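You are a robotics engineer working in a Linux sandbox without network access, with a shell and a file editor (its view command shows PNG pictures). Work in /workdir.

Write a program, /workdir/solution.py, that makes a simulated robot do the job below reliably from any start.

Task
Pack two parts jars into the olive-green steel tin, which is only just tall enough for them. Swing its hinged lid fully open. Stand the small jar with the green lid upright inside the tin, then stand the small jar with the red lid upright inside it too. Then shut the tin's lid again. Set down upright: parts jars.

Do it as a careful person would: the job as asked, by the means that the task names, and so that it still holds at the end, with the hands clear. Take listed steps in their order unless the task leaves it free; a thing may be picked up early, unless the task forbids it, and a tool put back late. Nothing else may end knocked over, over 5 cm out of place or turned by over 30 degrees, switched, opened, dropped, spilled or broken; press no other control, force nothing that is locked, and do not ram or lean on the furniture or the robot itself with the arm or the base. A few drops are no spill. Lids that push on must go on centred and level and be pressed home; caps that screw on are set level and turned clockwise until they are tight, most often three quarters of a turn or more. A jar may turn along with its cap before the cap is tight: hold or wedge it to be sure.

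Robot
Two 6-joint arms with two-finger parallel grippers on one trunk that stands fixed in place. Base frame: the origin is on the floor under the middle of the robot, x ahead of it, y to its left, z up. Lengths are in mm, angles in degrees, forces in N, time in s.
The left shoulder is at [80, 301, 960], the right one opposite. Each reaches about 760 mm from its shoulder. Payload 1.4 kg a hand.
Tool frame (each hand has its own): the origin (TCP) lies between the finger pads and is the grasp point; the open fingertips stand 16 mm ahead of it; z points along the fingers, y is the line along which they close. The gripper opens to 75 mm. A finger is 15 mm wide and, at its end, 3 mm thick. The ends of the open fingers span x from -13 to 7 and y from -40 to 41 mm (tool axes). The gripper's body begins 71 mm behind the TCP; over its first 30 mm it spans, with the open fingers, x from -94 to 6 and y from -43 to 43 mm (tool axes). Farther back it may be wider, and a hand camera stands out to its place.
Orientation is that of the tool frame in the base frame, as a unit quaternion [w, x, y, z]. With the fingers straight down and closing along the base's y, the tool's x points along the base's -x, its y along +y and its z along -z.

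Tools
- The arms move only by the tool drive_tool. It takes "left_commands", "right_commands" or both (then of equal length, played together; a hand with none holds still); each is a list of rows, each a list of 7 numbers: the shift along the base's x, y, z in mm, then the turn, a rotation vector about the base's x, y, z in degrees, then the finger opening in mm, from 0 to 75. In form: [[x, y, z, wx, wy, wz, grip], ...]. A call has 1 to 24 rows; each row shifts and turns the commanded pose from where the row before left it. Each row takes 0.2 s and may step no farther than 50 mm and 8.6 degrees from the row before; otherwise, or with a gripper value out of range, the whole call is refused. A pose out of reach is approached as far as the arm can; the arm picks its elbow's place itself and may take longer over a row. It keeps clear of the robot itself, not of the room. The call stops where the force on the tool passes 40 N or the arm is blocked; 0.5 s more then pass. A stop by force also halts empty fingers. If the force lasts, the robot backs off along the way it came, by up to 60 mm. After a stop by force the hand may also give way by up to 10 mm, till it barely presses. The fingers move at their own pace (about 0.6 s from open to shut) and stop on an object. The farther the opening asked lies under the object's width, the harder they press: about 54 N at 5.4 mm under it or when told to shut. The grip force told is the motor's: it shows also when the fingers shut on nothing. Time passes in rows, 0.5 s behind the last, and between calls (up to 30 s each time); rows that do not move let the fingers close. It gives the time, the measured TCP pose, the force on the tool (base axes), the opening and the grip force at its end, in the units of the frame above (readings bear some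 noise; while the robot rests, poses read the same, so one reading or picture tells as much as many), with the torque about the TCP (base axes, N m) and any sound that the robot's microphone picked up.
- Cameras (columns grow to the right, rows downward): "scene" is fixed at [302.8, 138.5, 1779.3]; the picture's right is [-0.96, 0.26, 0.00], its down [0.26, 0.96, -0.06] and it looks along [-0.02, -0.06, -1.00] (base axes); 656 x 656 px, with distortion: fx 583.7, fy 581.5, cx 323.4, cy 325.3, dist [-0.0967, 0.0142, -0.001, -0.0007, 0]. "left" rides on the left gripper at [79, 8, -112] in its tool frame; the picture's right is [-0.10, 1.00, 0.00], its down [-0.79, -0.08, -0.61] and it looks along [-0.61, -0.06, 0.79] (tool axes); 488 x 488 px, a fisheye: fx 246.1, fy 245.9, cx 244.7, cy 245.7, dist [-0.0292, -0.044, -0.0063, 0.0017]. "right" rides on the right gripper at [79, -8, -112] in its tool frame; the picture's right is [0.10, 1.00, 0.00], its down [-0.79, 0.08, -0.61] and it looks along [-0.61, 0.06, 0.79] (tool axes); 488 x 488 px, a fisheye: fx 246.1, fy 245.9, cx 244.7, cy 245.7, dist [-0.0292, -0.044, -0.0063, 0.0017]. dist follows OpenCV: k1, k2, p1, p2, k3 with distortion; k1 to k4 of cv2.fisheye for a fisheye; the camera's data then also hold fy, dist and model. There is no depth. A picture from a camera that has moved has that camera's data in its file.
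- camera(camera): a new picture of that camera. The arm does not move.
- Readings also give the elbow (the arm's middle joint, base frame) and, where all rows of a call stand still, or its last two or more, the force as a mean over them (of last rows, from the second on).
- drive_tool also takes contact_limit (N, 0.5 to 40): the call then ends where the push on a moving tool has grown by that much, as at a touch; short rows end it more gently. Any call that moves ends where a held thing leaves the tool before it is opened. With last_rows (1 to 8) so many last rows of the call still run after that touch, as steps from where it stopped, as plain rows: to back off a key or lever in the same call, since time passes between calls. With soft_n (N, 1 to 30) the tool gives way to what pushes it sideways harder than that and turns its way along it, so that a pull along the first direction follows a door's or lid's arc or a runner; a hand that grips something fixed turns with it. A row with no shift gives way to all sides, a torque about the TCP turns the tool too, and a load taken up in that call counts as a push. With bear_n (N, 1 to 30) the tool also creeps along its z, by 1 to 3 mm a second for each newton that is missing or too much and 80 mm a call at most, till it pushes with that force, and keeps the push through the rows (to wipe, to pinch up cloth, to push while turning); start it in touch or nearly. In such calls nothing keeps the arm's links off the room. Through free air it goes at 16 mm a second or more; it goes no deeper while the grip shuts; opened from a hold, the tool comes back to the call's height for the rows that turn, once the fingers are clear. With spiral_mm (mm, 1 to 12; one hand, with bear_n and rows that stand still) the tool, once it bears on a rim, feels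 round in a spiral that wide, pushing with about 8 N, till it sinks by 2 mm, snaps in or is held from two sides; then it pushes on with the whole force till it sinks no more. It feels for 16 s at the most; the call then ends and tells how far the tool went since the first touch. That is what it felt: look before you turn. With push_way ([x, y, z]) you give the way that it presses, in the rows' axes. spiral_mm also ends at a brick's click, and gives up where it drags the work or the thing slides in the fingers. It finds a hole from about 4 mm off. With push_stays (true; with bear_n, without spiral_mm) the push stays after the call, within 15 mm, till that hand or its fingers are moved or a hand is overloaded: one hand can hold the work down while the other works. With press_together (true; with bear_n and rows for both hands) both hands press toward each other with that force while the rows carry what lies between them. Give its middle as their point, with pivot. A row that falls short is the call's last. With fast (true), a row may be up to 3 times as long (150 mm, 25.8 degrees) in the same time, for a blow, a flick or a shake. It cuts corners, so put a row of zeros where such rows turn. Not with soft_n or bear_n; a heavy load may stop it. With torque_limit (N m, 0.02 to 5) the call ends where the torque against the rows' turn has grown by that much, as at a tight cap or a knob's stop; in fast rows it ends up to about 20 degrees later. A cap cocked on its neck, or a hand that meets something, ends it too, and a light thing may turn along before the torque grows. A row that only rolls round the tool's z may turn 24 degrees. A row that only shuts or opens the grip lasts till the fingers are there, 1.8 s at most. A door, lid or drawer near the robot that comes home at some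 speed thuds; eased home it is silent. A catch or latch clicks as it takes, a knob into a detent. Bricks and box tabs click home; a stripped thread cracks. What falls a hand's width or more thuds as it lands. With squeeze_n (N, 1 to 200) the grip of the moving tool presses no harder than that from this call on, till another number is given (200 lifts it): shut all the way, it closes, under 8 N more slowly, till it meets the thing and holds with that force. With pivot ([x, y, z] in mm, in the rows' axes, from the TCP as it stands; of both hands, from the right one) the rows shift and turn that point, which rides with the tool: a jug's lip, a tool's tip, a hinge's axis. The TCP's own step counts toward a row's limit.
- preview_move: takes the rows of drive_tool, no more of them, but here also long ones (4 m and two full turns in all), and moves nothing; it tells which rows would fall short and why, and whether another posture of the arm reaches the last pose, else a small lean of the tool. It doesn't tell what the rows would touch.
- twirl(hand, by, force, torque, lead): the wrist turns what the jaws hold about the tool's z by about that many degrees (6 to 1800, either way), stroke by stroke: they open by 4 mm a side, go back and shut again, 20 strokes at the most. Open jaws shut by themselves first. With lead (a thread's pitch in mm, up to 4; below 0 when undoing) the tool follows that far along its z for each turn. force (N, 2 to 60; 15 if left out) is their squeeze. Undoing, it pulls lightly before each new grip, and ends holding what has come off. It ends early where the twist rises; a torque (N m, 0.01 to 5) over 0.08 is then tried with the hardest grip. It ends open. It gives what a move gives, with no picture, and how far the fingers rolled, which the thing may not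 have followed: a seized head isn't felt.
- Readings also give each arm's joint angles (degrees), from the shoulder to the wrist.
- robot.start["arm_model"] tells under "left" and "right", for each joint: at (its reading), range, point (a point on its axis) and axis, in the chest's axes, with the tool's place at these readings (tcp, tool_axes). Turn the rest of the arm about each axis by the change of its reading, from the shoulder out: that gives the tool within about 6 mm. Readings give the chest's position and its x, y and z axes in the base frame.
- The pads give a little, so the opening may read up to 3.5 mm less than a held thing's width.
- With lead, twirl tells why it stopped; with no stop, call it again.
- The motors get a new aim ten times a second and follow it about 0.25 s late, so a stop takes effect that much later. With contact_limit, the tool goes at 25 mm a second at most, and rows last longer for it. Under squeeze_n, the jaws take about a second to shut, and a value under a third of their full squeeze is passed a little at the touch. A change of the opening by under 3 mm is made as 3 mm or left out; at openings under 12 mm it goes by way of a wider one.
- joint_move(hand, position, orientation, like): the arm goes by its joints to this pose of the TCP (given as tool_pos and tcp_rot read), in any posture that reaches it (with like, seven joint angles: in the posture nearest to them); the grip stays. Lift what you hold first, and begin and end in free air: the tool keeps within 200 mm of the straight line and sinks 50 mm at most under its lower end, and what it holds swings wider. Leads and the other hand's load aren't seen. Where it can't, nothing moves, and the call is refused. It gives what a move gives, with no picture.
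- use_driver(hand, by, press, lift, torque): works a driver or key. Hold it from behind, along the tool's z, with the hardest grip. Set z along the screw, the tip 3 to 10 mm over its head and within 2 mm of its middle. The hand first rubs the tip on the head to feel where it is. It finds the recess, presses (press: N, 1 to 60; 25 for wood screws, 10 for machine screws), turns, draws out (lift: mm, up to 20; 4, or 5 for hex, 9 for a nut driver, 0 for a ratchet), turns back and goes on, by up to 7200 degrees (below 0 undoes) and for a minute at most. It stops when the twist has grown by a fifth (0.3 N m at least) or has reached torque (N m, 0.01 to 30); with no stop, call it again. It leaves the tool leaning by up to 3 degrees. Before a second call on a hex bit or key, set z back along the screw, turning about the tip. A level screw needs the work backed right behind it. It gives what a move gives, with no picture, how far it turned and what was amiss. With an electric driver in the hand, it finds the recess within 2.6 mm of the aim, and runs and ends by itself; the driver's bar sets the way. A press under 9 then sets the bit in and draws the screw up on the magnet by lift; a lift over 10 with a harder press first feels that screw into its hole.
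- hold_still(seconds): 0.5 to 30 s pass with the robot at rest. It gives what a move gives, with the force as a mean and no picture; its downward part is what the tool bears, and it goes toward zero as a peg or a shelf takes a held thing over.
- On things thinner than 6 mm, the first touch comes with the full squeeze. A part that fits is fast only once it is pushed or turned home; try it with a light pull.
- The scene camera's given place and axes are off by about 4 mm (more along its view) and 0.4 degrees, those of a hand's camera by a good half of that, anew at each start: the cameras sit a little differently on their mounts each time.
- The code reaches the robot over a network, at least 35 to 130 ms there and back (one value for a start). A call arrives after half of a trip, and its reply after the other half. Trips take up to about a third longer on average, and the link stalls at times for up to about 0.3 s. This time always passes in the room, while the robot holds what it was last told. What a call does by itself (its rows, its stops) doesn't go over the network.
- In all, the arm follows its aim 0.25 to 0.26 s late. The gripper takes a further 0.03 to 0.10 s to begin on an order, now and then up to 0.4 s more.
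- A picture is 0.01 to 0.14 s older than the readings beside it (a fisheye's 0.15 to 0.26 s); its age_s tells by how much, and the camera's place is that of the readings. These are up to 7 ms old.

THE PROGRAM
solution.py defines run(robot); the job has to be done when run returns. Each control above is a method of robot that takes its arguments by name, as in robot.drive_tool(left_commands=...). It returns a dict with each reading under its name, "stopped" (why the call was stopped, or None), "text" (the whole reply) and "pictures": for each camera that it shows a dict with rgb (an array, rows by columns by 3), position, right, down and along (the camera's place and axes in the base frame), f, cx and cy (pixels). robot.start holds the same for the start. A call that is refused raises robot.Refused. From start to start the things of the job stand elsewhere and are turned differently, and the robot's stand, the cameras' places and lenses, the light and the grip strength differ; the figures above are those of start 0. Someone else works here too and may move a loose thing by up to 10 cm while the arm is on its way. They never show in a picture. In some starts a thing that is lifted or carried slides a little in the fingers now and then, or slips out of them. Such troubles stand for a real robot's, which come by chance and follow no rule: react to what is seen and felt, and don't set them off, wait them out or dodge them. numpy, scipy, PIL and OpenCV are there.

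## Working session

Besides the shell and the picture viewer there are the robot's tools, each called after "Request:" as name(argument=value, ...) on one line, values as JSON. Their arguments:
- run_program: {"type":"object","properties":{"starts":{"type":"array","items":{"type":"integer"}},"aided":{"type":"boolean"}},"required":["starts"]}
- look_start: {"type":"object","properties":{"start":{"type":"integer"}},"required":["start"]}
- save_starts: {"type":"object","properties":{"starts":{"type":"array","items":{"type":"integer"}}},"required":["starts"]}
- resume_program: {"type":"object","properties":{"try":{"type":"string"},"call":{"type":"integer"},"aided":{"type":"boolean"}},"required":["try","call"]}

Start 0 reads:
t: 0.0
left_tool_pos: [281.3, 312.0, 1011.1]
left_tcp_rot: [0.001, 0.004, 1.0, 0.003]
left_force: [0.5, -0.9, -0.3]
left_moment: [-0.05, 0.0, -0.02]
left_width: 74.9
left_gripper_force: 0.0
left_joint angles: [-2.3, -1.2, 0.0, 98.7, 82.4, 90.3, -2.8]
left_elbow: [75.0, 301.0, 1224.1]
right_tool_pos: [397.6, -302.2, 884.5]
right_tcp_rot: [0.002, 0.0, 1.0, -0.003]
right_force: [0.3, 0.0, -0.5]
right_moment: [0.02, 0.0, 0.03]
right_width: 74.9
right_gripper_force: 0.0
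right_joint angles: [-0.2, 26.7, 0.0, 93.3, 59.8, 90.3, -0.2]
right_elbow: [198.9, -299.9, 1196.1]
chest position: [-0.0, 0.2, 960.0]
chest axes: [[1.0, 0.0, 0.0], [0.0, 1.0, 0.0], [0.0, 0.0, 1.0]]
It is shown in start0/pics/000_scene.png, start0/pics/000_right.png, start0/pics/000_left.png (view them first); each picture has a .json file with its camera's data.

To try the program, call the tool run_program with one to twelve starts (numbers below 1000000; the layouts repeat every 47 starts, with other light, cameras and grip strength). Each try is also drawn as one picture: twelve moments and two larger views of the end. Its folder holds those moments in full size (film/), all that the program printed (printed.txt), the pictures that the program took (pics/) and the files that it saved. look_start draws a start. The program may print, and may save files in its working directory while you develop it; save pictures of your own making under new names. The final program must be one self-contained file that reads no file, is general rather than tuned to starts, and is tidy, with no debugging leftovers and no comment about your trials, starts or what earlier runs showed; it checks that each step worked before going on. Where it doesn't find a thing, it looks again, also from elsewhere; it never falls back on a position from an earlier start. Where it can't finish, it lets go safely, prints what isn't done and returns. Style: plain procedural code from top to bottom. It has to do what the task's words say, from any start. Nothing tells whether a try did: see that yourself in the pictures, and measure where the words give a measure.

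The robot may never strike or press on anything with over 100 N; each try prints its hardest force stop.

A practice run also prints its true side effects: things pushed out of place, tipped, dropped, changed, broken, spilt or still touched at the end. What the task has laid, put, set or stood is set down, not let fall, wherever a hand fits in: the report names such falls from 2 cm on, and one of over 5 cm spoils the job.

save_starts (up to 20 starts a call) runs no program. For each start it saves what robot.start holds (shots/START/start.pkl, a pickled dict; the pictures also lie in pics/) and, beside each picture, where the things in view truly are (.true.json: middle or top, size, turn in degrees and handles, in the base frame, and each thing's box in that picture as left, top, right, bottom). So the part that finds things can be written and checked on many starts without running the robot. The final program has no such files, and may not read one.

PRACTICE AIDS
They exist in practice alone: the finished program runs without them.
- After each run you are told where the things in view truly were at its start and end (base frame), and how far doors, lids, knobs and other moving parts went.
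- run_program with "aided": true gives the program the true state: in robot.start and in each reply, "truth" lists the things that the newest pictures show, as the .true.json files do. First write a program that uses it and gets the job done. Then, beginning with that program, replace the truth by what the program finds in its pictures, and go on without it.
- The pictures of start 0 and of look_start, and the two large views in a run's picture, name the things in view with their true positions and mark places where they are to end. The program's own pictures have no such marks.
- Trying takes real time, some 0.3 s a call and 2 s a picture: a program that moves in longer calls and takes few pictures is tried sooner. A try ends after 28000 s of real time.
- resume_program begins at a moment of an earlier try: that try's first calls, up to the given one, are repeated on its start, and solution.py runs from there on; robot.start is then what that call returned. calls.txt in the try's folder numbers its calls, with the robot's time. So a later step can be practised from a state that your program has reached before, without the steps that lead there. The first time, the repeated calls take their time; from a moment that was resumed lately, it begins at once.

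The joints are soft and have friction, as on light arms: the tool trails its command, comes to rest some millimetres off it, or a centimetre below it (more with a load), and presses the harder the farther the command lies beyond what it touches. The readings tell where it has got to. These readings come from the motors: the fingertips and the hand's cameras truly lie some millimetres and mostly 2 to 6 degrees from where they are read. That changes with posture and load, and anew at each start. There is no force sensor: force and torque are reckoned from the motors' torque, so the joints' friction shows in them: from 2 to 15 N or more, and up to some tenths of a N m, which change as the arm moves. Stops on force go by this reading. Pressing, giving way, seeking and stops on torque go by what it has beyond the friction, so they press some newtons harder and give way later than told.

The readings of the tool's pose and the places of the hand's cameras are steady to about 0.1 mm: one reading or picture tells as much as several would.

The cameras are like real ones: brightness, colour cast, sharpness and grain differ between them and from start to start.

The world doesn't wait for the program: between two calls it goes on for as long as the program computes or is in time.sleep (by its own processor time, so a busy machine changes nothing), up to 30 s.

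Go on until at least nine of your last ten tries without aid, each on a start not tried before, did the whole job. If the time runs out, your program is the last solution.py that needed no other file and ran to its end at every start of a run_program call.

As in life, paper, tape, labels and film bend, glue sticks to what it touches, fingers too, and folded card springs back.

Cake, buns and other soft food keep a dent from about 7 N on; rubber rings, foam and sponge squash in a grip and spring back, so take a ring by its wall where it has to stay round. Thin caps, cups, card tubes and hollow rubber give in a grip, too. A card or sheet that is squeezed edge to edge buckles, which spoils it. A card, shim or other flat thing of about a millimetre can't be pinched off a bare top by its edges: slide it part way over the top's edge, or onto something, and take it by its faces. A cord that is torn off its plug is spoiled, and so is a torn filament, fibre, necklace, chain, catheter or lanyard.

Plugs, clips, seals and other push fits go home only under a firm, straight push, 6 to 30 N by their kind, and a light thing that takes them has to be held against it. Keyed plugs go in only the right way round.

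```bash
cd /workdir; ls -laR . | head -50; cat start0/pics/*.json; nproc; free -g; python3 -c "import cv2, scipy, numpy; print(cv2.__version__, scipy.__version__, numpy.__version__)"; pip list 2>/dev/null
```

```text
.:
total 16
drwxr-xr-x  4 agent agent 4096 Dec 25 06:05 .
drwxr-xr-x 22 root  root  4096 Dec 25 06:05 ..
drwxr-xr-x  2 agent agent 4096 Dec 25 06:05 pics
drwxr-xr-x  3 agent agent 4096 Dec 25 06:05 start0

./pics:
total 8
drwxr-xr-x 2 agent agent 4096 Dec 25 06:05 .
drwxr-xr-x 4 agent agent 4096 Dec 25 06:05 ..

./start0:
total 12
drwxr-xr-x 3 agent agent 4096 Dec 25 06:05 .
drwxr-xr-x 4 agent agent 4096 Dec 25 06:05 ..
drwxr-xr-x 2 agent agent 4096 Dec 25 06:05 pics

./start0/pics:
total 1236
drwxr-xr-x 2 agent agent   4096 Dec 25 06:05 .
drwxr-xr-x 3 agent agent   4096 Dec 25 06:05 ..
-rw-r--r-- 1 agent agent    273 Jan  1  1970 000_left.json
-rw-r--r-- 1 agent agent 285691 Jan  1  1970 000_left.png
-rw-r--r-- 1 agent agent    271 Jan  1  1970 000_right.json
-rw-r--r-- 1 agent agent 295234 Jan  1  1970 000_right.png
-rw-r--r-- 1 agent agent    272 Jan  1  1970 000_scene.json
-rw-r--r-- 1 agent agent 657785 Jan  1  1970 000_scene.png
{"position": [202.6, 319.6, 1123.1], "right": [0.1054, 0.9944, 0.0047], "down": [0.7862, -0.0863, 0.6119], "along": [0.6089, -0.0608, -0.791], "f": 246.1, "cx": 244.7, "cy": 245.7, "fy": 245.9, "dist": [-0.0292, -0.044, -0.0063, 0.0017], "model": "fisheye", "age_s": 0.209}{"position": [318.8, -308.9, 996.2], "right": [-0.0987, 0.9951, -0.006], "down": [0.7856, 0.0817, 0.6133], "along": [0.6109, 0.056, -0.7898], "f": 246.1, "cx": 244.7, "cy": 245.7, "fy": 245.9, "dist": [-0.0292, -0.044, -0.0063, 0.0017], "model": "fisheye", "age_s": 0.19}{"position": [302.8, 138.5, 1779.3], "right": [-0.965, 0.2621, 0.0], "down": [0.2615, 0.963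, -0.0642], "along": [-0.0168, -0.062, -0.9979], "f": 583.7, "cx": 323.4, "cy": 325.3, "fy": 581.5, "dist": [-0.0967, 0.0142, -0.001, -0.0007, 0], "model": "radial", "age_s": 0.051}2
               total        used        free      shared  buff/cache   available
Mem:               3           0           3           0           0           3
Swap:              0           0           0
4.12.0 1.16.1 2.3.5
```

View /workdir/start0/pics/000_scene.png

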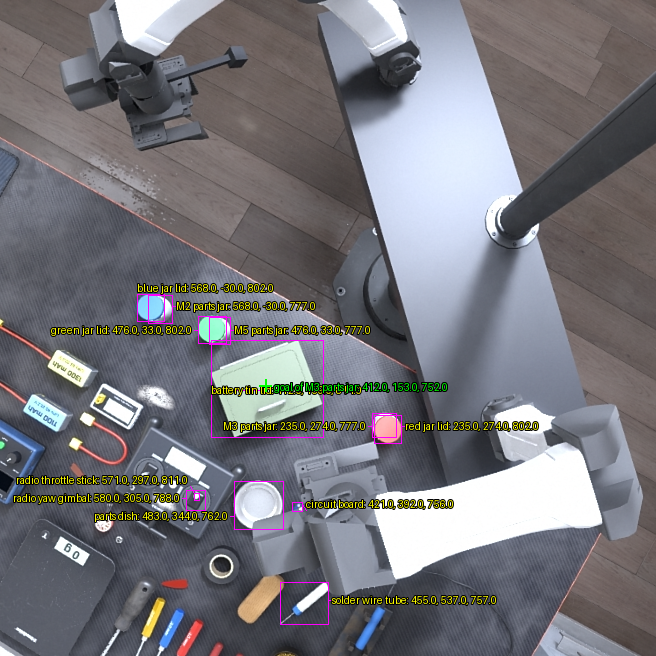

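View /workdir/start0/pics/000_right.png

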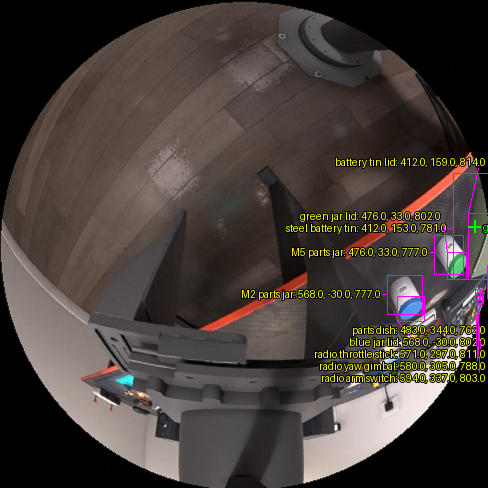

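View /workdir/start0/pics/000_left.png

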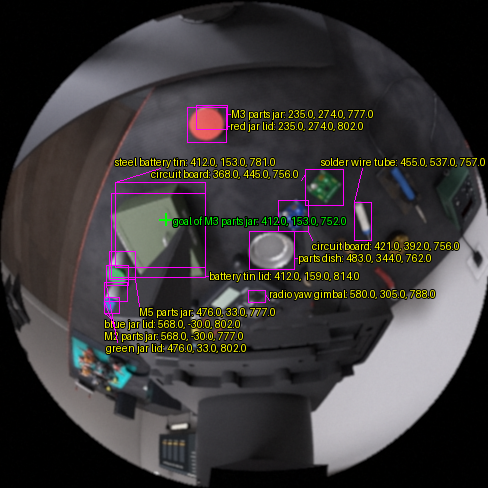

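Request:
save_starts(starts=[0,1,2,3,4,5,6,7,8,9,10,11,12,13,14,15,16,17,18,19])

```text
shots/0: start.pkl, pics/000_scene.true.json, pics/000_right.true.json, pics/000_left.true.json
shots/1: start.pkl, pics/000_scene.true.json, pics/000_right.true.json, pics/000_left.true.json
shots/2: start.pkl, pics/000_scene.true.json, pics/000_right.true.json, pics/000_left.true.json
shots/3: start.pkl, pics/000_scene.true.json, pics/000_right.true.json, pics/000_left.true.json
shots/4: start.pkl, pics/000_scene.true.json, pics/000_right.true.json, pics/000_left.true.json
shots/5: start.pkl, pics/000_scene.true.json, pics/000_right.true.json, pics/000_left.true.json
shots/6: start.pkl, pics/000_scene.true.json, pics/000_right.true.json, pics/000_left.true.json
shots/7: start.pkl, pics/000_scene.true.json, pics/000_right.true.json, pics/000_left.true.json
shots/8: start.pkl, pics/000_scene.true.json, pics/000_right.true.json, pics/000_left.true.json
shots/9: start.pkl, pics/000_scene.true.json, pics/000_right.true.json, pics/000_left.true.json
shots/10: start.pkl, pics/000_scene.true.json, pics/000_right.true.json, pics/000_left.true.json
shots/11: start.pkl, pics/000_scene.true.json, pics/000_right.true.json, pics/000_left.true.json
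shots/12: start.pkl, pics/000_scene.true.json, pics/000_right.true.json, pics/000_left.true.json
shots/13: start.pkl, pics/000_scene.true.json, pics/000_right.true.json, pics/000_left.true.json
shots/14: start.pkl, pics/000_scene.true.json, pics/000_right.true.json, pics/000_left.true.json
shots/15: start.pkl, pics/000_scene.true.json, pics/000_right.true.json, pics/000_left.true.json
shots/16: start.pkl, pics/000_scene.true.json, pics/000_right.true.json, pics/000_left.true.json
shots/17: start.pkl, pics/000_scene.true.json, pics/000_right.true.json, pics/000_left.true.json
shots/18: start.pkl, pics/000_scene.true.json, pics/000_right.true.json, pics/000_left.true.json
shots/19: start.pkl, pics/000_scene.true.json, pics/000_right.true.json, pics/000_left.true.json
```

```bash
cd /workdir; ls shots/0 shots/0/pics; cat shots/0/pics/000_scene.true.json | python3 -m json.tool | head -400; python3 -c "
import pickle
d=pickle.load(open('shots/0/start.pkl','rb'))
for k,v in d.items():
    if k=='pictures':
        for c in v: print(c,{a:(b if a!='rgb' else b.shape) for a,b in v[c].items()})
    else: print(k,v)
"
```

```text
shots/0:
pics
start.pkl

shots/0/pics:
000_left.json
000_left.png
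000_left.true.json
000_right.json
000_right.png
000_right.true.json
000_scene.json
000_scene.png
000_scene.true.json
{
    "time_s": 0.0,
    "things": [
        {
            "name": "battery tin lid",
            "centre": [
                412.0,
                159.0,
                814.0
            ],
            "handles": [
                [
                    409.0,
                    183.0,
                    834.0
                ]
            ],
            "moves": "turns",
            "axis": [
                1.0,
                0.09,
                0.0
            ],
            "pivot": [
                418.0,
                97.0,
                813.0
            ],
            "now": -0.0,
            "shut_open": [
                0.0,
                100.0
            ],
            "box": [
                211,
                340,
                323,
                437
            ]
        },
        {
            "name": "M5 parts jar",
            "centre": [
                476.0,
                33.0,
                777.0
            ],
            "size": [
                46.0,
                46.0,
                54.0
            ],
            "yaw": -45.0,
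            "tilt": 0,
            "foot_top_z": [
                750.0,
                804.0
            ],
            "box": [
                209,
                317,
                230,
                344
            ]
        },
        {
            "name": "steel battery tin",
            "top": [
                412.0,
                153.0,
                752.0
            ],
            "size": [
                142.0,
                102.0
            ],
            "yaw": -175.0
        },
        {
            "name": "M3 parts jar",
            "centre": [
                235.0,
                274.0,
                777.0
            ],
            "size": [
                46.0,
                46.0,
                54.0
            ],
            "yaw": -45.0,
            "tilt": 0,
            "foot_top_z": [
                750.0,
                804.0
            ],
            "box": [
                372,
                413,
                396,
                437
            ]
        },
        {
            "name": "red jar lid",
            "centre": [
                235.0,
                274.0,
                802.0
            ],
            "size": [
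                45.0,
                45.0,
                11.0
            ],
            "yaw": -45.0,
            "tilt": 0,
            "foot_top_z": [
                797.0,
                808.0
            ],
            "box": [
                374,
                415,
                401,
                443
            ]
        },
        {
            "name": "circuit board",
            "centre": [
                368.0,
                445.0,
                756.0
            ],
            "size": [
                46.0,
                46.0,
                12.0
            ],
            "yaw": -39.0,
            "tilt": 0,
            "foot_top_z": [
                750.0,
                762.0
            ]
        },
        {
            "name": "circuit board",
            "centre": [
                421.0,
                392.0,
                756.0
            ],
            "size": [
                46.0,
                46.0,
                12.0
            ],
            "yaw": -53.0,
            "tilt": 0,
            "foot_top_z": [
                750.0,
                762.0
            ],
            "box": [
                292,
                502,
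                302,
                511
            ]
        },
        {
            "name": "steel battery tin",
            "centre": [
                412.0,
                153.0,
                781.0
            ],
            "size": [
                150.0,
                110.0,
                62.0
            ],
            "yaw": -175.0,
            "tilt": 0,
            "foot_top_z": [
                750.0,
                812.0
            ]
        },
        {
            "name": "parts dish",
            "centre": [
                483.0,
                344.0,
                762.0
            ],
            "size": [
                84.0,
                82.0,
                24.0
            ],
            "yaw": -45.0,
            "tilt": 0,
            "foot_top_z": [
                750.0,
                774.0
            ],
            "box": [
                234,
                481,
                283,
                529
            ]
        },
        {
            "name": "blue jar lid",
            "centre": [
                568.0,
                -30.0,
                802.0
            ],
            "size": [
                45.0,
                45.0,
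                11.0
            ],
            "yaw": -45.0,
            "tilt": 0,
            "foot_top_z": [
                797.0,
                808.0
            ],
            "box": [
                137,
                294,
                164,
                321
            ]
        },
        {
            "name": "M2 parts jar",
            "centre": [
                568.0,
                -30.0,
                777.0
            ],
            "size": [
                46.0,
                46.0,
                54.0
            ],
            "yaw": -45.0,
            "tilt": 0,
            "foot_top_z": [
                750.0,
                804.0
            ],
            "box": [
                148,
                295,
                172,
                323
            ]
        },
        {
            "name": "radio throttle stick",
            "centre": [
                571.0,
                297.0,
                811.0
            ],
            "handles": [
                [
                    571.0,
                    297.0,
                    812.0
                ]
            ],
            "moves": "turns",
            "axis": [
                -0.71,
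                0.71,
                0.0
            ],
            "pivot": [
                580.0,
                305.0,
                786.0
            ],
            "now": -25.0,
            "shut_open": [
                -25.0,
                25.0
            ],
            "box": [
                194,
                493,
                199,
                500
            ]
        },
        {
            "name": "green jar lid",
            "centre": [
                476.0,
                33.0,
                802.0
            ],
            "size": [
                45.0,
                45.0,
                11.0
            ],
            "yaw": -45.0,
            "tilt": 0,
            "foot_top_z": [
                797.0,
                808.0
            ],
            "box": [
                198,
                316,
                226,
                343
            ]
        },
        {
            "name": "solder wire tube",
            "centre": [
                455.0,
                537.0,
                757.0
            ],
            "size": [
                106.0,
                16.0,
                16.0
            ],
            "yaw": 25.0,
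            "tilt": 22,
            "foot_top_z": [
                747.0,
                768.0
            ],
            "box": [
                280,
                582,
                328,
                624
            ]
        },
        {
            "name": "radio yaw gimbal",
            "centre": [
                580.0,
                305.0,
                788.0
            ],
            "moves": "turns",
            "axis": [
                0.71,
                0.71,
                0.0
            ],
            "pivot": [
                580.0,
                305.0,
                786.0
            ],
            "now": 0.0,
            "shut_open": [
                -25.0,
                25.0
            ],
            "box": [
                186,
                490,
                205,
                510
            ]
        },
        {
            "name": "radio arm switch",
            "centre": [
                594.0,
                337.0,
                803.0
            ],
            "handles": [
                [
                    594.0,
                    336.0,
                    806.0
                ]
            ],
            "moves": "turns",
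            "axis": [
                -0.71,
stopped None
text t: 0.0
left_tool_pos: [281.3, 312.0, 1011.1]
left_tcp_rot: [0.001, 0.004, 1.0, 0.003]
left_force: [0.5, -0.9, -0.3]
left_moment: [-0.05, 0.0, -0.02]
left_width: 74.9
left_gripper_force: 0.0
left_joint angles: [-2.3, -1.2, 0.0, 98.7, 82.4, 90.3, -2.8]
left_elbow: [75.0, 301.0, 1224.1]
right_tool_pos: [397.6, -302.2, 884.5]
right_tcp_rot: [0.002, 0.0, 1.0, -0.003]
right_force: [0.3, 0.0, -0.5]
right_moment: [0.02, 0.0, 0.03]
right_width: 74.9
right_gripper_force: 0.0
right_joint angles: [-0.2, 26.7, 0.0, 93.3, 59.8, 90.3, -0.2]
right_elbow: [198.9, -299.9, 1196.1]
chest position: [-0.0, 0.2, 960.0]
chest axes: [[1.0, 0.0, 0.0], [0.0, 1.0, 0.0], [0.0, 0.0, 1.0]]
t 0.0
left_tool_pos [281.3, 312.0, 1011.1]
left_tcp_rot [0.001, 0.004, 1.0, 0.003]
left_force [0.5, -0.9, -0.3]
left_moment [-0.05, 0.0, -0.02]
left_width 74.9
left_gripper_force 0.0
left_joint angles [-2.3, -1.2, 0.0, 98.7, 82.4, 90.3, -2.8]
left_elbow [75.0, 301.0, 1224.1]
right_tool_pos [397.6, -302.2, 884.5]
right_tcp_rot [0.002, 0.0, 1.0, -0.003]
right_force [0.3, 0.0, -0.5]
right_moment [0.02, 0.0, 0.03]
right_width 74.9
right_gripper_force 0.0
right_joint angles [-0.2, 26.7, 0.0, 93.3, 59.8, 90.3, -0.2]
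right_elbow [198.9, -299.9, 1196.1]
chest position [-0.0, 0.2, 960.0]
chest axes [[1.0, 0.0, 0.0], [0.0, 1.0, 0.0], [0.0, 0.0, 1.0]]
scene {'position': array([ 302.8,  138.5, 1779.3]), 'right': array([-0.965 ,  0.2621,  0.    ]), 'down': array([ 0.2615,  0.963 , -0.0642]), 'along': array([-0.0168, -0.062 , -0.9979]), 'f': 583.7, 'cx': 323.4, 'cy': 325.3, 'fy': 581.5, 'dist': array([-0.0967,  0.0142, -0.001 , -0.0007,  0.    ]), 'model': 'radial', 'age_s': 0.051, 'rgb': (656, 656, 3)}
right {'position': array([ 318.8, -308.9,  996.2]), 'right': array([-0.0987,  0.9951, -0.006 ]), 'down': array([0.7856, 0.0817, 0.6133]), 'along': array([ 0.6109,  0.056 , -0.7898]), 'f': 246.1, 'cx': 244.7, 'cy': 245.7, 'fy': 245.9, 'dist': array([-0.0292, -0.044 , -0.0063,  0.0017]), 'model': 'fisheye', 'age_s': 0.19, 'rgb': (488, 488, 3)}
left {'position': array([ 202.6,  319.6, 1123.1]), 'right': array([0.1054, 0.9944, 0.0047]), 'down': array([ 0.7862, -0.0863,  0.6119]), 'along': array([ 0.6089, -0.0608, -0.791 ]), 'f': 246.1, 'cx': 244.7, 'cy': 245.7, 'fy': 245.9, 'dist': array([-0.0292, -0.044 , -0.0063,  0.0017]), 'model': 'fisheye', 'age_s': 0.209, 'rgb': (488, 488, 3)}
arm_model {'left': {'at': [-2.31, -1.16, 0.0, 98.68, 82.41, 90.31, -2.81], 'range': [[-148.0, 173.0], [-88.0, 118.0], [0.0, 0.0], [2.0, 175.0], [-88.0, 88.0], [2.0, 178.0], [-118.0, 118.0]], 'point': [[60.0, 300.0, -40.9], [80.0, 300.8, 0.0], [80.0, 300.8, 0.0], [74.6, 300.6, 263.9], [325.2, 310.7, 291.4], [364.7, 312.3, 217.4], [325.3, 310.9, 182.1]], 'axis': [[0.0, 0.0, -1.0], [-0.0403, 0.9992, 0.0], [0.0, 0.0, 0.0], [-0.0403, 0.9992, 0.0], [-0.0403, 0.9992, 0.0], [0.9992, 0.0403, 0.0013], [-0.0011, -0.0055, 1.0]], 'slides': [False, False, False, False, False, False, False], 'tcp': [281.4, 312.0, 51.0], 'tool_axes':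 [[-1.0, 0.0087, -0.001], [0.0087, 0.9999, 0.0055], [0.0011, 0.0055, -1.0]]}, 'right': {'at': [-0.2, 26.75, 0.0, 93.32, 59.77, 90.29, -0.23], 'range': [[-148.0, 173.0], [-88.0, 118.0], [0.0, 0.0], [2.0, 175.0], [-88.0, 88.0], [2.0, 178.0], [-118.0, 118.0]], 'point': [[60.0, -300.0, -40.9], [80.0, -300.0, 0.0], [80.0, -300.0, 0.0], [198.8, -300.5, 235.8], [440.9, -301.3, 165.0], [480.6, -301.5, 91.1], [441.2, -301.5, 55.7]], 'axis': [[0.0, 0.0, 1.0], [0.0035, 1.0, 0.0], [0.0, 0.0, 0.0], [0.0035, 1.0, 0.0], [0.0035, 1.0, 0.0], [-1.0, 0.0035, -0.003], [0.0029, -0.005, -1.0]], 'slides': [False, False, False, False, False, False, False], 'tcp': [397.6, -302.2, -75.5], 'tool_axes': [[-1.0, -0.0006, -0.0029], [-0.0005, 1.0, -0.005], [0.0029, -0.005, -1.0]]}}
```

Request:
save_starts(starts=[20,21,22,23,24,25,26,27,28,29,30,31,32,33,34,35,36,37,38,39])

```text
shots/20: start.pkl, pics/000_scene.true.json, pics/000_right.true.json, pics/000_left.true.json
shots/21: start.pkl, pics/000_scene.true.json, pics/000_right.true.json, pics/000_left.true.json
shots/22: start.pkl, pics/000_scene.true.json, pics/000_right.true.json, pics/000_left.true.json
shots/23: start.pkl, pics/000_scene.true.json, pics/000_right.true.json, pics/000_left.true.json
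shots/24: start.pkl, pics/000_scene.true.json, pics/000_right.true.json, pics/000_left.true.json
shots/25: start.pkl, pics/000_scene.true.json, pics/000_right.true.json, pics/000_left.true.json
shots/26: start.pkl, pics/000_scene.true.json, pics/000_right.true.json, pics/000_left.true.json
shots/27: start.pkl, pics/000_scene.true.json, pics/000_right.true.json, pics/000_left.true.json
shots/28: start.pkl, pics/000_scene.true.json, pics/000_right.true.json, pics/000_left.true.json
shots/29: start.pkl, pics/000_scene.true.json, pics/000_right.true.json, pics/000_left.true.json
shots/30: start.pkl, pics/000_scene.true.json, pics/000_right.true.json, pics/000_left.true.json
shots/31: start.pkl, pics/000_scene.true.json, pics/000_right.true.json, pics/000_left.true.json
shots/32: start.pkl, pics/000_scene.true.json, pics/000_right.true.json, pics/000_left.true.json
shots/33: start.pkl, pics/000_scene.true.json, pics/000_right.true.json, pics/000_left.true.json
shots/34: start.pkl, pics/000_scene.true.json, pics/000_right.true.json, pics/000_left.true.json
shots/35: start.pkl, pics/000_scene.true.json, pics/000_right.true.json, pics/000_left.true.json
shots/36: start.pkl, pics/000_scene.true.json, pics/000_right.true.json, pics/000_left.true.json
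shots/37: start.pkl, pics/000_scene.true.json, pics/000_right.true.json, pics/000_left.true.json
shots/38: start.pkl, pics/000_scene.true.json, pics/000_right.true.json, pics/000_left.true.json
shots/39: start.pkl, pics/000_scene.true.json, pics/000_right.true.json, pics/000_left.true.json
```

```bash
cd /workdir; mkdir -p dev; cat > dev/summ.py <<'E'
import json,pickle,numpy as np,glob,os
for s in sorted(int(os.path.basename(p)) for p in glob.glob('shots/*')):
    th={}
    for c in ['left','right','scene']:
        for t in json.load(open(f'shots/{s}/pics/000_{c}.true.json'))['things']:
            k=t['name']+('_top' if 'top' in t else '')
            th[k]=t
    d=pickle.load(open(f'shots/{s}/start.pkl','rb'))
    tin=th.get('steel battery tin'); lid=th.get('battery tin lid')
    f=lambda k:(th[k]['centre'] if k in th else None)
    print(s,'tin',tin and (tin['centre'],tin['size'],tin['yaw']),'piv',lid and (lid['pivot'],lid['handles'],lid['now'],lid['shut_open']))
    print('    g',f('green jar lid'),'r',f('red jar lid'),'b',f('blue jar lid'),th['green jar lid']['size'] if 'green jar lid' in th else None,'cam',d['pictures']['scene']['position'],d['pictures']['scene']['f'], d['left_tool_pos'],d['right_tool_pos'])
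E
python3 dev/summ.py
python3 -c "
import pickle,numpy as np,cv2
for k in range(0,40,6):
    ims=[pickle.load(open(f'shots/{s}/start.pkl','rb'))['pictures']['scene']['rgb'] for s in range(k,min(k+6,40))]
    while len(ims)<6: ims.append(ims[0]*0)
    ims=[cv2.resize(i,(656,656)) for i in ims]
    cv2.imwrite(f'dev/m{k}.png',np.vstack([np.hstack(ims[:3]),np.hstack(ims[3:])])[:,:,::-1])
"
```

```text
0 tin ([412.0, 153.0, 781.0], [150.0, 110.0, 62.0], -175.0) piv ([418.0, 97.0, 813.0], [[409.0, 183.0, 834.0]], -0.0, [0.0, 100.0])
    g [476.0, 33.0, 802.0] r [235.0, 274.0, 802.0] b [568.0, -30.0, 802.0] [45.0, 45.0, 11.0] cam [ 302.8  138.5 1779.3] 583.7 [281.3, 312.0, 1011.1] [397.6, -302.2, 884.5]
1 tin ([550.0, 72.0, 781.0], [150.0, 110.0, 62.0], -53.0) piv ([596.0, 107.0, 813.0], [[526.0, 54.0, 834.0]], -0.0, [0.0, 100.0])
    g [636.0, -85.0, 802.0] r [396.0, 156.0, 802.0] b None [45.0, 45.0, 11.0] cam [ 254.5  -27.4 1696.4] 674.3 [280.6, 179.8, 1011.7] [254.8, -99.7, 1010.9]
2 tin ([574.0, -43.0, 781.0], [150.0, 110.0, 62.0], 77.0) piv ([518.0, -30.0, 813.0], [[603.0, -50.0, 834.0]], -0.0, [0.0, 100.0])
    g [610.0, -190.0, 802.0] r [610.0, 150.0, 802.0] b [630.0, -300.0, 802.0] [45.0, 45.0, 11.0] cam [ 288.2 -178.1 1674.7] 707.2 [306.8, 128.1, 1012.3] [297.0, -151.6, 1012.2]
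3 tin ([447.0, -25.0, 781.0], [150.0, 110.0, 62.0], 51.0) piv ([403.0, 11.0, 813.0], [[470.0, -44.0, 834.0]], -0.0, [0.0, 100.0])
    g [621.0, -100.0, 802.0] r [380.0, 140.0, 802.0] b None [45.0, 45.0, 11.0] cam [ 187.3 -121.3 1710.9] 650.7 [301.8, 139.4, 1012.2] [300.1, -144.1, 1011.3]
4 tin ([499.0, -11.0, 781.0], [150.0, 110.0, 62.0], -39.0) piv ([535.0, 33.0, 813.0], [[480.0, -34.0, 834.0]], -0.0, [0.0, 100.0])
    g [559.0, -191.0, 802.0] r [319.0, 49.0, 802.0] b [651.0, -255.0, 802.0] [45.0, 45.0, 11.0] cam [ 315.8  -94.3 1728.7] 558.6 [256.9, 93.6, 1011.5] [305.9, -130.1, 1011.8]
5 tin ([426.0, 22.0, 781.0], [150.0, 110.0, 62.0], -79.0) piv ([482.0, 33.0, 813.0], [[397.0, 16.0, 834.0]], -0.0, [0.0, 100.0])
    g [516.0, -77.0, 802.0] r [275.0, 163.0, 802.0] b [607.0, -140.0, 802.0] [45.0, 45.0, 11.0] cam [ 112.2   40.1 1689.8] 588.6 [298.0, 147.3, 1012.4] [306.1, -130.4, 1011.8]
6 tin ([373.0, 129.0, 781.0], [150.0, 110.0, 62.0], 39.0) piv ([337.0, 173.0, 813.0], [[392.0, 106.0, 834.0]], -0.0, [0.0, 100.0])
    g [495.0, -56.0, 802.0] r [254.0, 184.0, 802.0] b None [45.0, 45.0, 11.0] cam [ 564.3  -33.6 1660. ] 638.8 [301.1, 253.6, 1011.6] [270.1, -43.6, 1011.7]
7 tin ([533.0, 50.0, 781.0], [150.0, 110.0, 62.0], -100.0) piv ([589.0, 40.0, 813.0], [[504.0, 55.0, 834.0]], -0.0, [0.0, 100.0])
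    g [641.0, -80.0, 802.0] r [401.0, 161.0, 802.0] b None [45.0, 45.0, 11.0] cam [ 520.4  180.3 1697.2] 597.1 [287.1, 168.7, 1011.5] [261.3, -82.1, 1011.3]
8 tin ([503.0, -42.0, 781.0], [150.0, 110.0, 62.0], 106.0) piv ([448.0, -57.0, 813.0], [[532.0, -33.0, 834.0]], -0.0, [0.0, 100.0])
    g [556.0, -188.0, 802.0] r [315.0, 52.0, 802.0] b None [45.0, 45.0, 11.0] cam [ 301.2  -84.7 1726.3] 567.5 [255.2, 95.3, 1011.6] [278.0, -184.2, 1011.2]
9 tin ([484.0, 38.0, 781.0], [150.0, 110.0, 62.0], 73.0) piv ([429.0, 55.0, 813.0], [[512.0, 29.0, 834.0]], -0.0, [0.0, 100.0])
    g None r [349.0, 179.0, 802.0] b None None cam [ 578.5   78.  1685.5] 716.3 [323.9, 223.7, 1011.2] [263.7, -66.6, 1011.6]
10 tin ([501.0, 10.0, 781.0], [150.0, 110.0, 62.0], -37.0) piv ([535.0, 56.0, 813.0], [[483.0, -14.0, 834.0]], -0.0, [0.0, 100.0])
    g None r [442.0, 202.0, 802.0] b None None cam [ 378.  -188.9 1723.5] 632.0 [280.5, 182.7, 1011.5] [257.5, -92.7, 1011.5]
11 tin ([461.0, -82.0, 781.0], [150.0, 110.0, 62.0], 172.0) piv ([453.0, -138.0, 813.0], [[465.0, -52.0, 834.0]], -0.0, [0.0, 100.0])
    g [637.0, -198.0, 802.0] r [397.0, 42.0, 802.0] b None [45.0, 45.0, 11.0] cam [ 670.5 -137.  1687.4] 617.3 [262.3, 79.0, 1012.1] [286.1, -172.4, 1011.5]
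12 tin ([530.0, -68.0, 781.0], [150.0, 110.0, 62.0], -4.0) piv ([534.0, -12.0, 813.0], [[527.0, -98.0, 834.0]], -0.0, [0.0, 100.0])
    g None r [443.0, 132.0, 802.0] b None None cam [ 597.5 -117.1 1727.9] 786.1 [260.2, 78.5, 1012.1] [287.8, -166.7, 1011.1]
13 tin ([450.0, 123.0, 781.0], [150.0, 110.0, 62.0], -161.0) piv ([469.0, 69.0, 813.0], [[441.0, 151.0, 834.0]], -0.0, [0.0, 100.0])
    g [545.0, -36.0, 802.0] r [305.0, 204.0, 802.0] b [637.0, -99.0, 802.0] [45.0, 45.0, 11.0] cam [ 781.3  220.  1976.1] 805.1 [280.2, 183.4, 1011.5] [269.4, -41.4, 1011.9]
14 tin ([460.0, -80.0, 781.0], [150.0, 110.0, 62.0], 60.0) piv ([410.0, -52.0, 813.0], [[486.0, -95.0, 834.0]], -0.0, [0.0, 100.0])
    g [619.0, -102.0, 802.0] r [378.0, 138.0, 802.0] b None [45.0, 45.0, 11.0] cam [ 430.7 -171.2 1733.6] 724.6 [255.1, 96.1, 1011.8] [280.8, -181.4, 1011.6]
15 tin ([341.0, 106.0, 781.0], [150.0, 110.0, 62.0], -32.0) piv ([371.0, 154.0, 813.0], [[325.0, 81.0, 834.0]], -0.0, [0.0, 100.0])
    g [521.0, -12.0, 802.0] r [281.0, 229.0, 802.0] b [613.0, -75.0, 802.0] [45.0, 45.0, 11.0] cam [  70.1  142.  1687.2] 635.6 [284.5, 272.9, 1011.3] [269.1, -47.6, 1011.8]
16 tin ([367.0, 69.0, 781.0], [150.0, 110.0, 62.0], -111.0) piv ([420.0, 48.0, 813.0], [[339.0, 80.0, 834.0]], -0.0, [0.0, 100.0])
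    g [459.0, -20.0, 802.0] r [218.0, 220.0, 802.0] b [551.0, -84.0, 802.0] [45.0, 45.0, 11.0] cam [ 288.3  211.3 1695.2] 595.2 [306.6, 246.5, 1010.9] [265.0, -61.6, 1012.2]
17 tin ([366.0, 130.0, 781.0], [150.0, 110.0, 62.0], -117.0) piv ([417.0, 104.0, 813.0], [[340.0, 144.0, 834.0]], -0.0, [0.0, 100.0])
    g [490.0, -52.0, 802.0] r [250.0, 189.0, 802.0] b None [45.0, 45.0, 11.0] cam [ 330.4    4.7 1709.9] 600.4 [302.9, 248.7, 1012.1] [272.1, -28.6, 1012.4]
18 tin ([434.0, 11.0, 781.0], [150.0, 110.0, 62.0], -151.0) piv ([461.0, -39.0, 813.0], [[420.0, 38.0, 834.0]], -0.0, [0.0, 100.0])
    g [639.0, -83.0, 802.0] r [398.0, 158.0, 802.0] b None [45.0, 45.0, 11.0] cam [ 482.1  164.  1716.1] 670.0 [253.0, 105.3, 1011.2] [261.9, -78.4, 1011.6]
19 tin ([426.0, -1.0, 781.0], [150.0, 110.0, 62.0], 124.0) piv ([379.0, -33.0, 813.0], [[451.0, 16.0, 834.0]], -0.0, [0.0, 100.0])
    g [519.0, -80.0, 802.0] r [279.0, 160.0, 802.0] b [611.0, -144.0, 802.0] [45.0, 45.0, 11.0] cam [ 150.6   61.8 1721.3] 590.3 [301.5, 140.6, 1012.1] [298.0, -149.0, 1011.7]
20 tin ([491.0, 27.0, 781.0], [150.0, 110.0, 62.0], -35.0) piv ([524.0, 74.0, 813.0], [[473.0, 3.0, 834.0]], -0.0, [0.0, 100.0])
    g [592.0, -129.0, 802.0] r [351.0, 111.0, 802.0] b None [45.0, 45.0, 11.0] cam [ 588.7  -40.9 1686.8] 774.0 [254.5, 102.6, 1010.5] [258.5, -88.9, 1011.7]
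21 tin ([441.0, 5.0, 781.0], [150.0, 110.0, 62.0], -171.0) piv ([449.0, -51.0, 813.0], [[436.0, 35.0, 834.0]], -0.0, [0.0, 100.0])
    g [536.0, -97.0, 802.0] r [296.0, 143.0, 802.0] b [628.0, -161.0, 802.0] [45.0, 45.0, 11.0] cam [ 223.9  136.  1705.9] 694.0 [294.2, 158.5, 1011.5] [299.7, -153.9, 1015.0]
22 tin ([537.0, 4.0, 781.0], [150.0, 110.0, 62.0], -159.0) piv ([557.0, -49.0, 813.0], [[527.0, 33.0, 834.0]], -0.0, [0.0, 100.0])
    g [597.0, -158.0, 802.0] r [356.0, 82.0, 802.0] b None [45.0, 45.0, 11.0] cam [ 427.6 -198.9 1699.5] 763.2 [303.4, 137.1, 1012.1] [286.2, -168.6, 1011.0]
23 tin ([281.0, -132.0, 781.0], [150.0, 110.0, 62.0], 140.0) piv ([244.0, -175.0, 813.0], [[300.0, -109.0, 834.0]], -0.0, [0.0, 100.0])
    g [260.0, -343.0, 802.0] r None b [280.0, -453.0, 802.0] [45.0, 45.0, 11.0] cam [ 283.6 -170.6 1759.3] 631.8 [306.8, 301.5, 1012.0] [322.4, -363.6, 1011.5]
24 tin ([445.0, 7.0, 781.0], [150.0, 110.0, 62.0], -16.0) piv ([461.0, 61.0, 813.0], [[436.0, -22.0, 834.0]], -0.0, [0.0, 100.0])
    g [580.0, -70.0, 802.0] r [339.0, 170.0, 802.0] b None [45.0, 45.0, 11.0] cam [ 210.4  668.4 1370.3] 805.1 [301.6, 144.7, 1011.9] [262.8, -68.3, 1012.2]
25 tin ([587.0, 47.0, 781.0], [150.0, 110.0, 62.0], 58.0) piv ([538.0, 77.0, 813.0], [[613.0, 31.0, 834.0]], -0.0, [0.0, 100.0])
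    g [610.0, -162.0, 802.0] r [610.0, 178.0, 802.0] b None [45.0, 45.0, 11.0] cam [ 667.9   76.  1663.5] 749.1 [284.8, 173.3, 1011.9] [263.3, -76.3, 1011.7]
26 tin ([403.0, -35.0, 781.0], [150.0, 110.0, 62.0], 134.0) piv ([362.0, -75.0, 813.0], [[425.0, -14.0, 834.0]], -0.0, [0.0, 100.0])
    g [530.0, -191.0, 802.0] r [290.0, 50.0, 802.0] b [622.0, -254.0, 802.0] [45.0, 45.0, 11.0] cam [  83.  -228.6 2046.1] 805.1 [264.7, 70.9, 1011.7] [296.6, -151.1, 1011.7]
27 tin ([603.0, -152.0, 781.0], [150.0, 110.0, 62.0], 169.0) piv ([592.0, -208.0, 813.0], [[609.0, -123.0, 834.0]], -0.0, [0.0, 100.0])
    g [656.0, -288.0, 802.0] r [416.0, -48.0, 802.0] b None [45.0, 45.0, 11.0] cam [ 302.5  -82.8 1730.1] 573.0 [265.5, 59.9, 1011.6] [314.0, -234.3, 1011.4]
28 tin ([515.0, -37.0, 781.0], [150.0, 110.0, 62.0], 177.0) piv ([513.0, -94.0, 813.0], [[517.0, -7.0, 834.0]], -0.0, [0.0, 100.0])
    g None r [451.0, 140.0, 802.0] b None None cam [ 513.2  167.4 1722.8] 714.3 [300.0, 143.3, 1011.5] [255.2, -98.3, 1011.7]
29 tin None piv ([464.0, 24.0, 813.0], [[527.0, 84.0, 834.0]], -0.0, [0.0, 100.0])
    g [543.0, -178.0, 802.0] r [303.0, 62.0, 802.0] b None [45.0, 45.0, 11.0] cam [ 229.5  -71.9 1790. ] 560.5 [255.5, 467.5, 1008.3] [260.6, -81.0, 1012.0]
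30 tin ([455.0, -83.0, 781.0], [150.0, 110.0, 62.0], 105.0) piv ([400.0, -98.0, 813.0], [[484.0, -75.0, 834.0]], -0.0, [0.0, 100.0])
    g [530.0, -191.0, 802.0] r [289.0, 49.0, 802.0] b [622.0, -255.0, 802.0] [45.0, 45.0, 11.0] cam [  85.6   30.3 1691.8] 573.9 [270.3, 44.1, 1012.4] [287.6, -167.1, 1011.1]
31 tin ([530.0, -184.0, 781.0], [150.0, 110.0, 62.0], -163.0) piv ([547.0, -238.0, 813.0], [[522.0, -155.0, 834.0]], -0.0, [0.0, 100.0])
    g [672.0, -304.0, 802.0] r [431.0, -64.0, 802.0] b None [45.0, 45.0, 11.0] cam [ 348.1 -265.9 1746.1] 579.0 [271.1, 38.6, 1012.6] [309.2, -330.1, 1011.3]
32 tin ([384.0, 57.0, 781.0], [150.0, 110.0, 62.0], 44.0) piv ([345.0, 99.0, 813.0], [[405.0, 36.0, 834.0]], -0.0, [0.0, 100.0])
    g [526.0, -87.0, 802.0] r [286.0, 153.0, 802.0] b None [45.0, 45.0, 11.0] cam [ 545.  -149.5 1650.1] 621.2 [281.3, 177.7, 1011.8] [269.0, -41.9, 1012.7]
33 tin ([380.0, 71.0, 781.0], [150.0, 110.0, 62.0], 4.0) piv ([377.0, 128.0, 813.0], [[382.0, 41.0, 834.0]], -0.0, [0.0, 100.0])
    g [483.0, -45.0, 802.0] r [243.0, 196.0, 802.0] b [575.0, -108.0, 802.0] [45.0, 45.0, 11.0] cam [ 167.1   69.4 2051. ] 805.1 [289.5, 168.0, 1011.4] [267.7, -45.7, 1011.8]
34 tin ([518.0, 82.0, 781.0], [150.0, 110.0, 62.0], -84.0) piv ([575.0, 88.0, 813.0], [[488.0, 78.0, 834.0]], -0.0, [0.0, 100.0])
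    g [603.0, -94.0, 802.0] r [363.0, 147.0, 802.0] b None [45.0, 45.0, 11.0] cam [ 560.9  -37.4 1694.8] 623.2 [299.8, 144.4, 1011.9] [254.7, -100.8, 1011.3]
35 tin ([542.0, -102.0, 781.0], [150.0, 110.0, 62.0], 143.0) piv ([507.0, -147.0, 813.0], [[560.0, -78.0, 834.0]], -0.0, [0.0, 100.0])
    g [624.0, -185.0, 802.0] r [383.0, 55.0, 802.0] b None [45.0, 45.0, 11.0] cam [ 585.2 -429.9 2014.8] 805.1 [261.2, 83.6, 1011.6] [308.7, -245.1, 1011.2]
36 tin ([375.0, 170.0, 781.0], [150.0, 110.0, 62.0], -22.0) piv ([397.0, 223.0, 813.0], [[364.0, 143.0, 834.0]], -0.0, [0.0, 100.0])
    g [449.0, -11.0, 802.0] r [209.0, 230.0, 802.0] b [541.0, -74.0, 802.0] [45.0, 45.0, 11.0] cam [ 536.8  101.5 1667.9] 659.4 [281.6, 277.9, 1010.7] [270.5, -21.4, 1010.8]
37 tin ([467.0, -17.0, 781.0], [150.0, 110.0, 62.0], 179.0) piv ([467.0, -74.0, 813.0], [[468.0, 13.0, 834.0]], -0.0, [0.0, 100.0])
    g [673.0, -48.0, 802.0] r [433.0, 193.0, 802.0] b None [45.0, 45.0, 11.0] cam [ 414.3 -163.8 1742.6] 652.1 [253.8, 98.4, 1012.1] [302.4, -141.9, 1011.7]
38 tin ([488.0, 92.0, 781.0], [150.0, 110.0, 62.0], 52.0) piv ([443.0, 127.0, 813.0], [[512.0, 74.0, 834.0]], -0.0, [0.0, 100.0])
    g [564.0, -54.0, 802.0] r [323.0, 186.0, 802.0] b [656.0, -118.0, 802.0] [45.0, 45.0, 11.0] cam [ 258.8  -90.6 1687.6] 582.0 [281.3, 177.7, 1011.6] [264.9, -69.1, 1012.3]
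39 tin ([572.0, -32.0, 781.0], [150.0, 110.0, 62.0], 58.0) piv ([524.0, -1.0, 813.0], [[598.0, -47.0, 834.0]], -0.0, [0.0, 100.0])
    g [647.0, -208.0, 802.0] r [407.0, 32.0, 802.0] b None [45.0, 45.0, 11.0] cam [ 606.2 -124.7 1699.2] 614.2 [254.5, 94.9, 1012.2] [292.2, -165.2, 1011.6]
```

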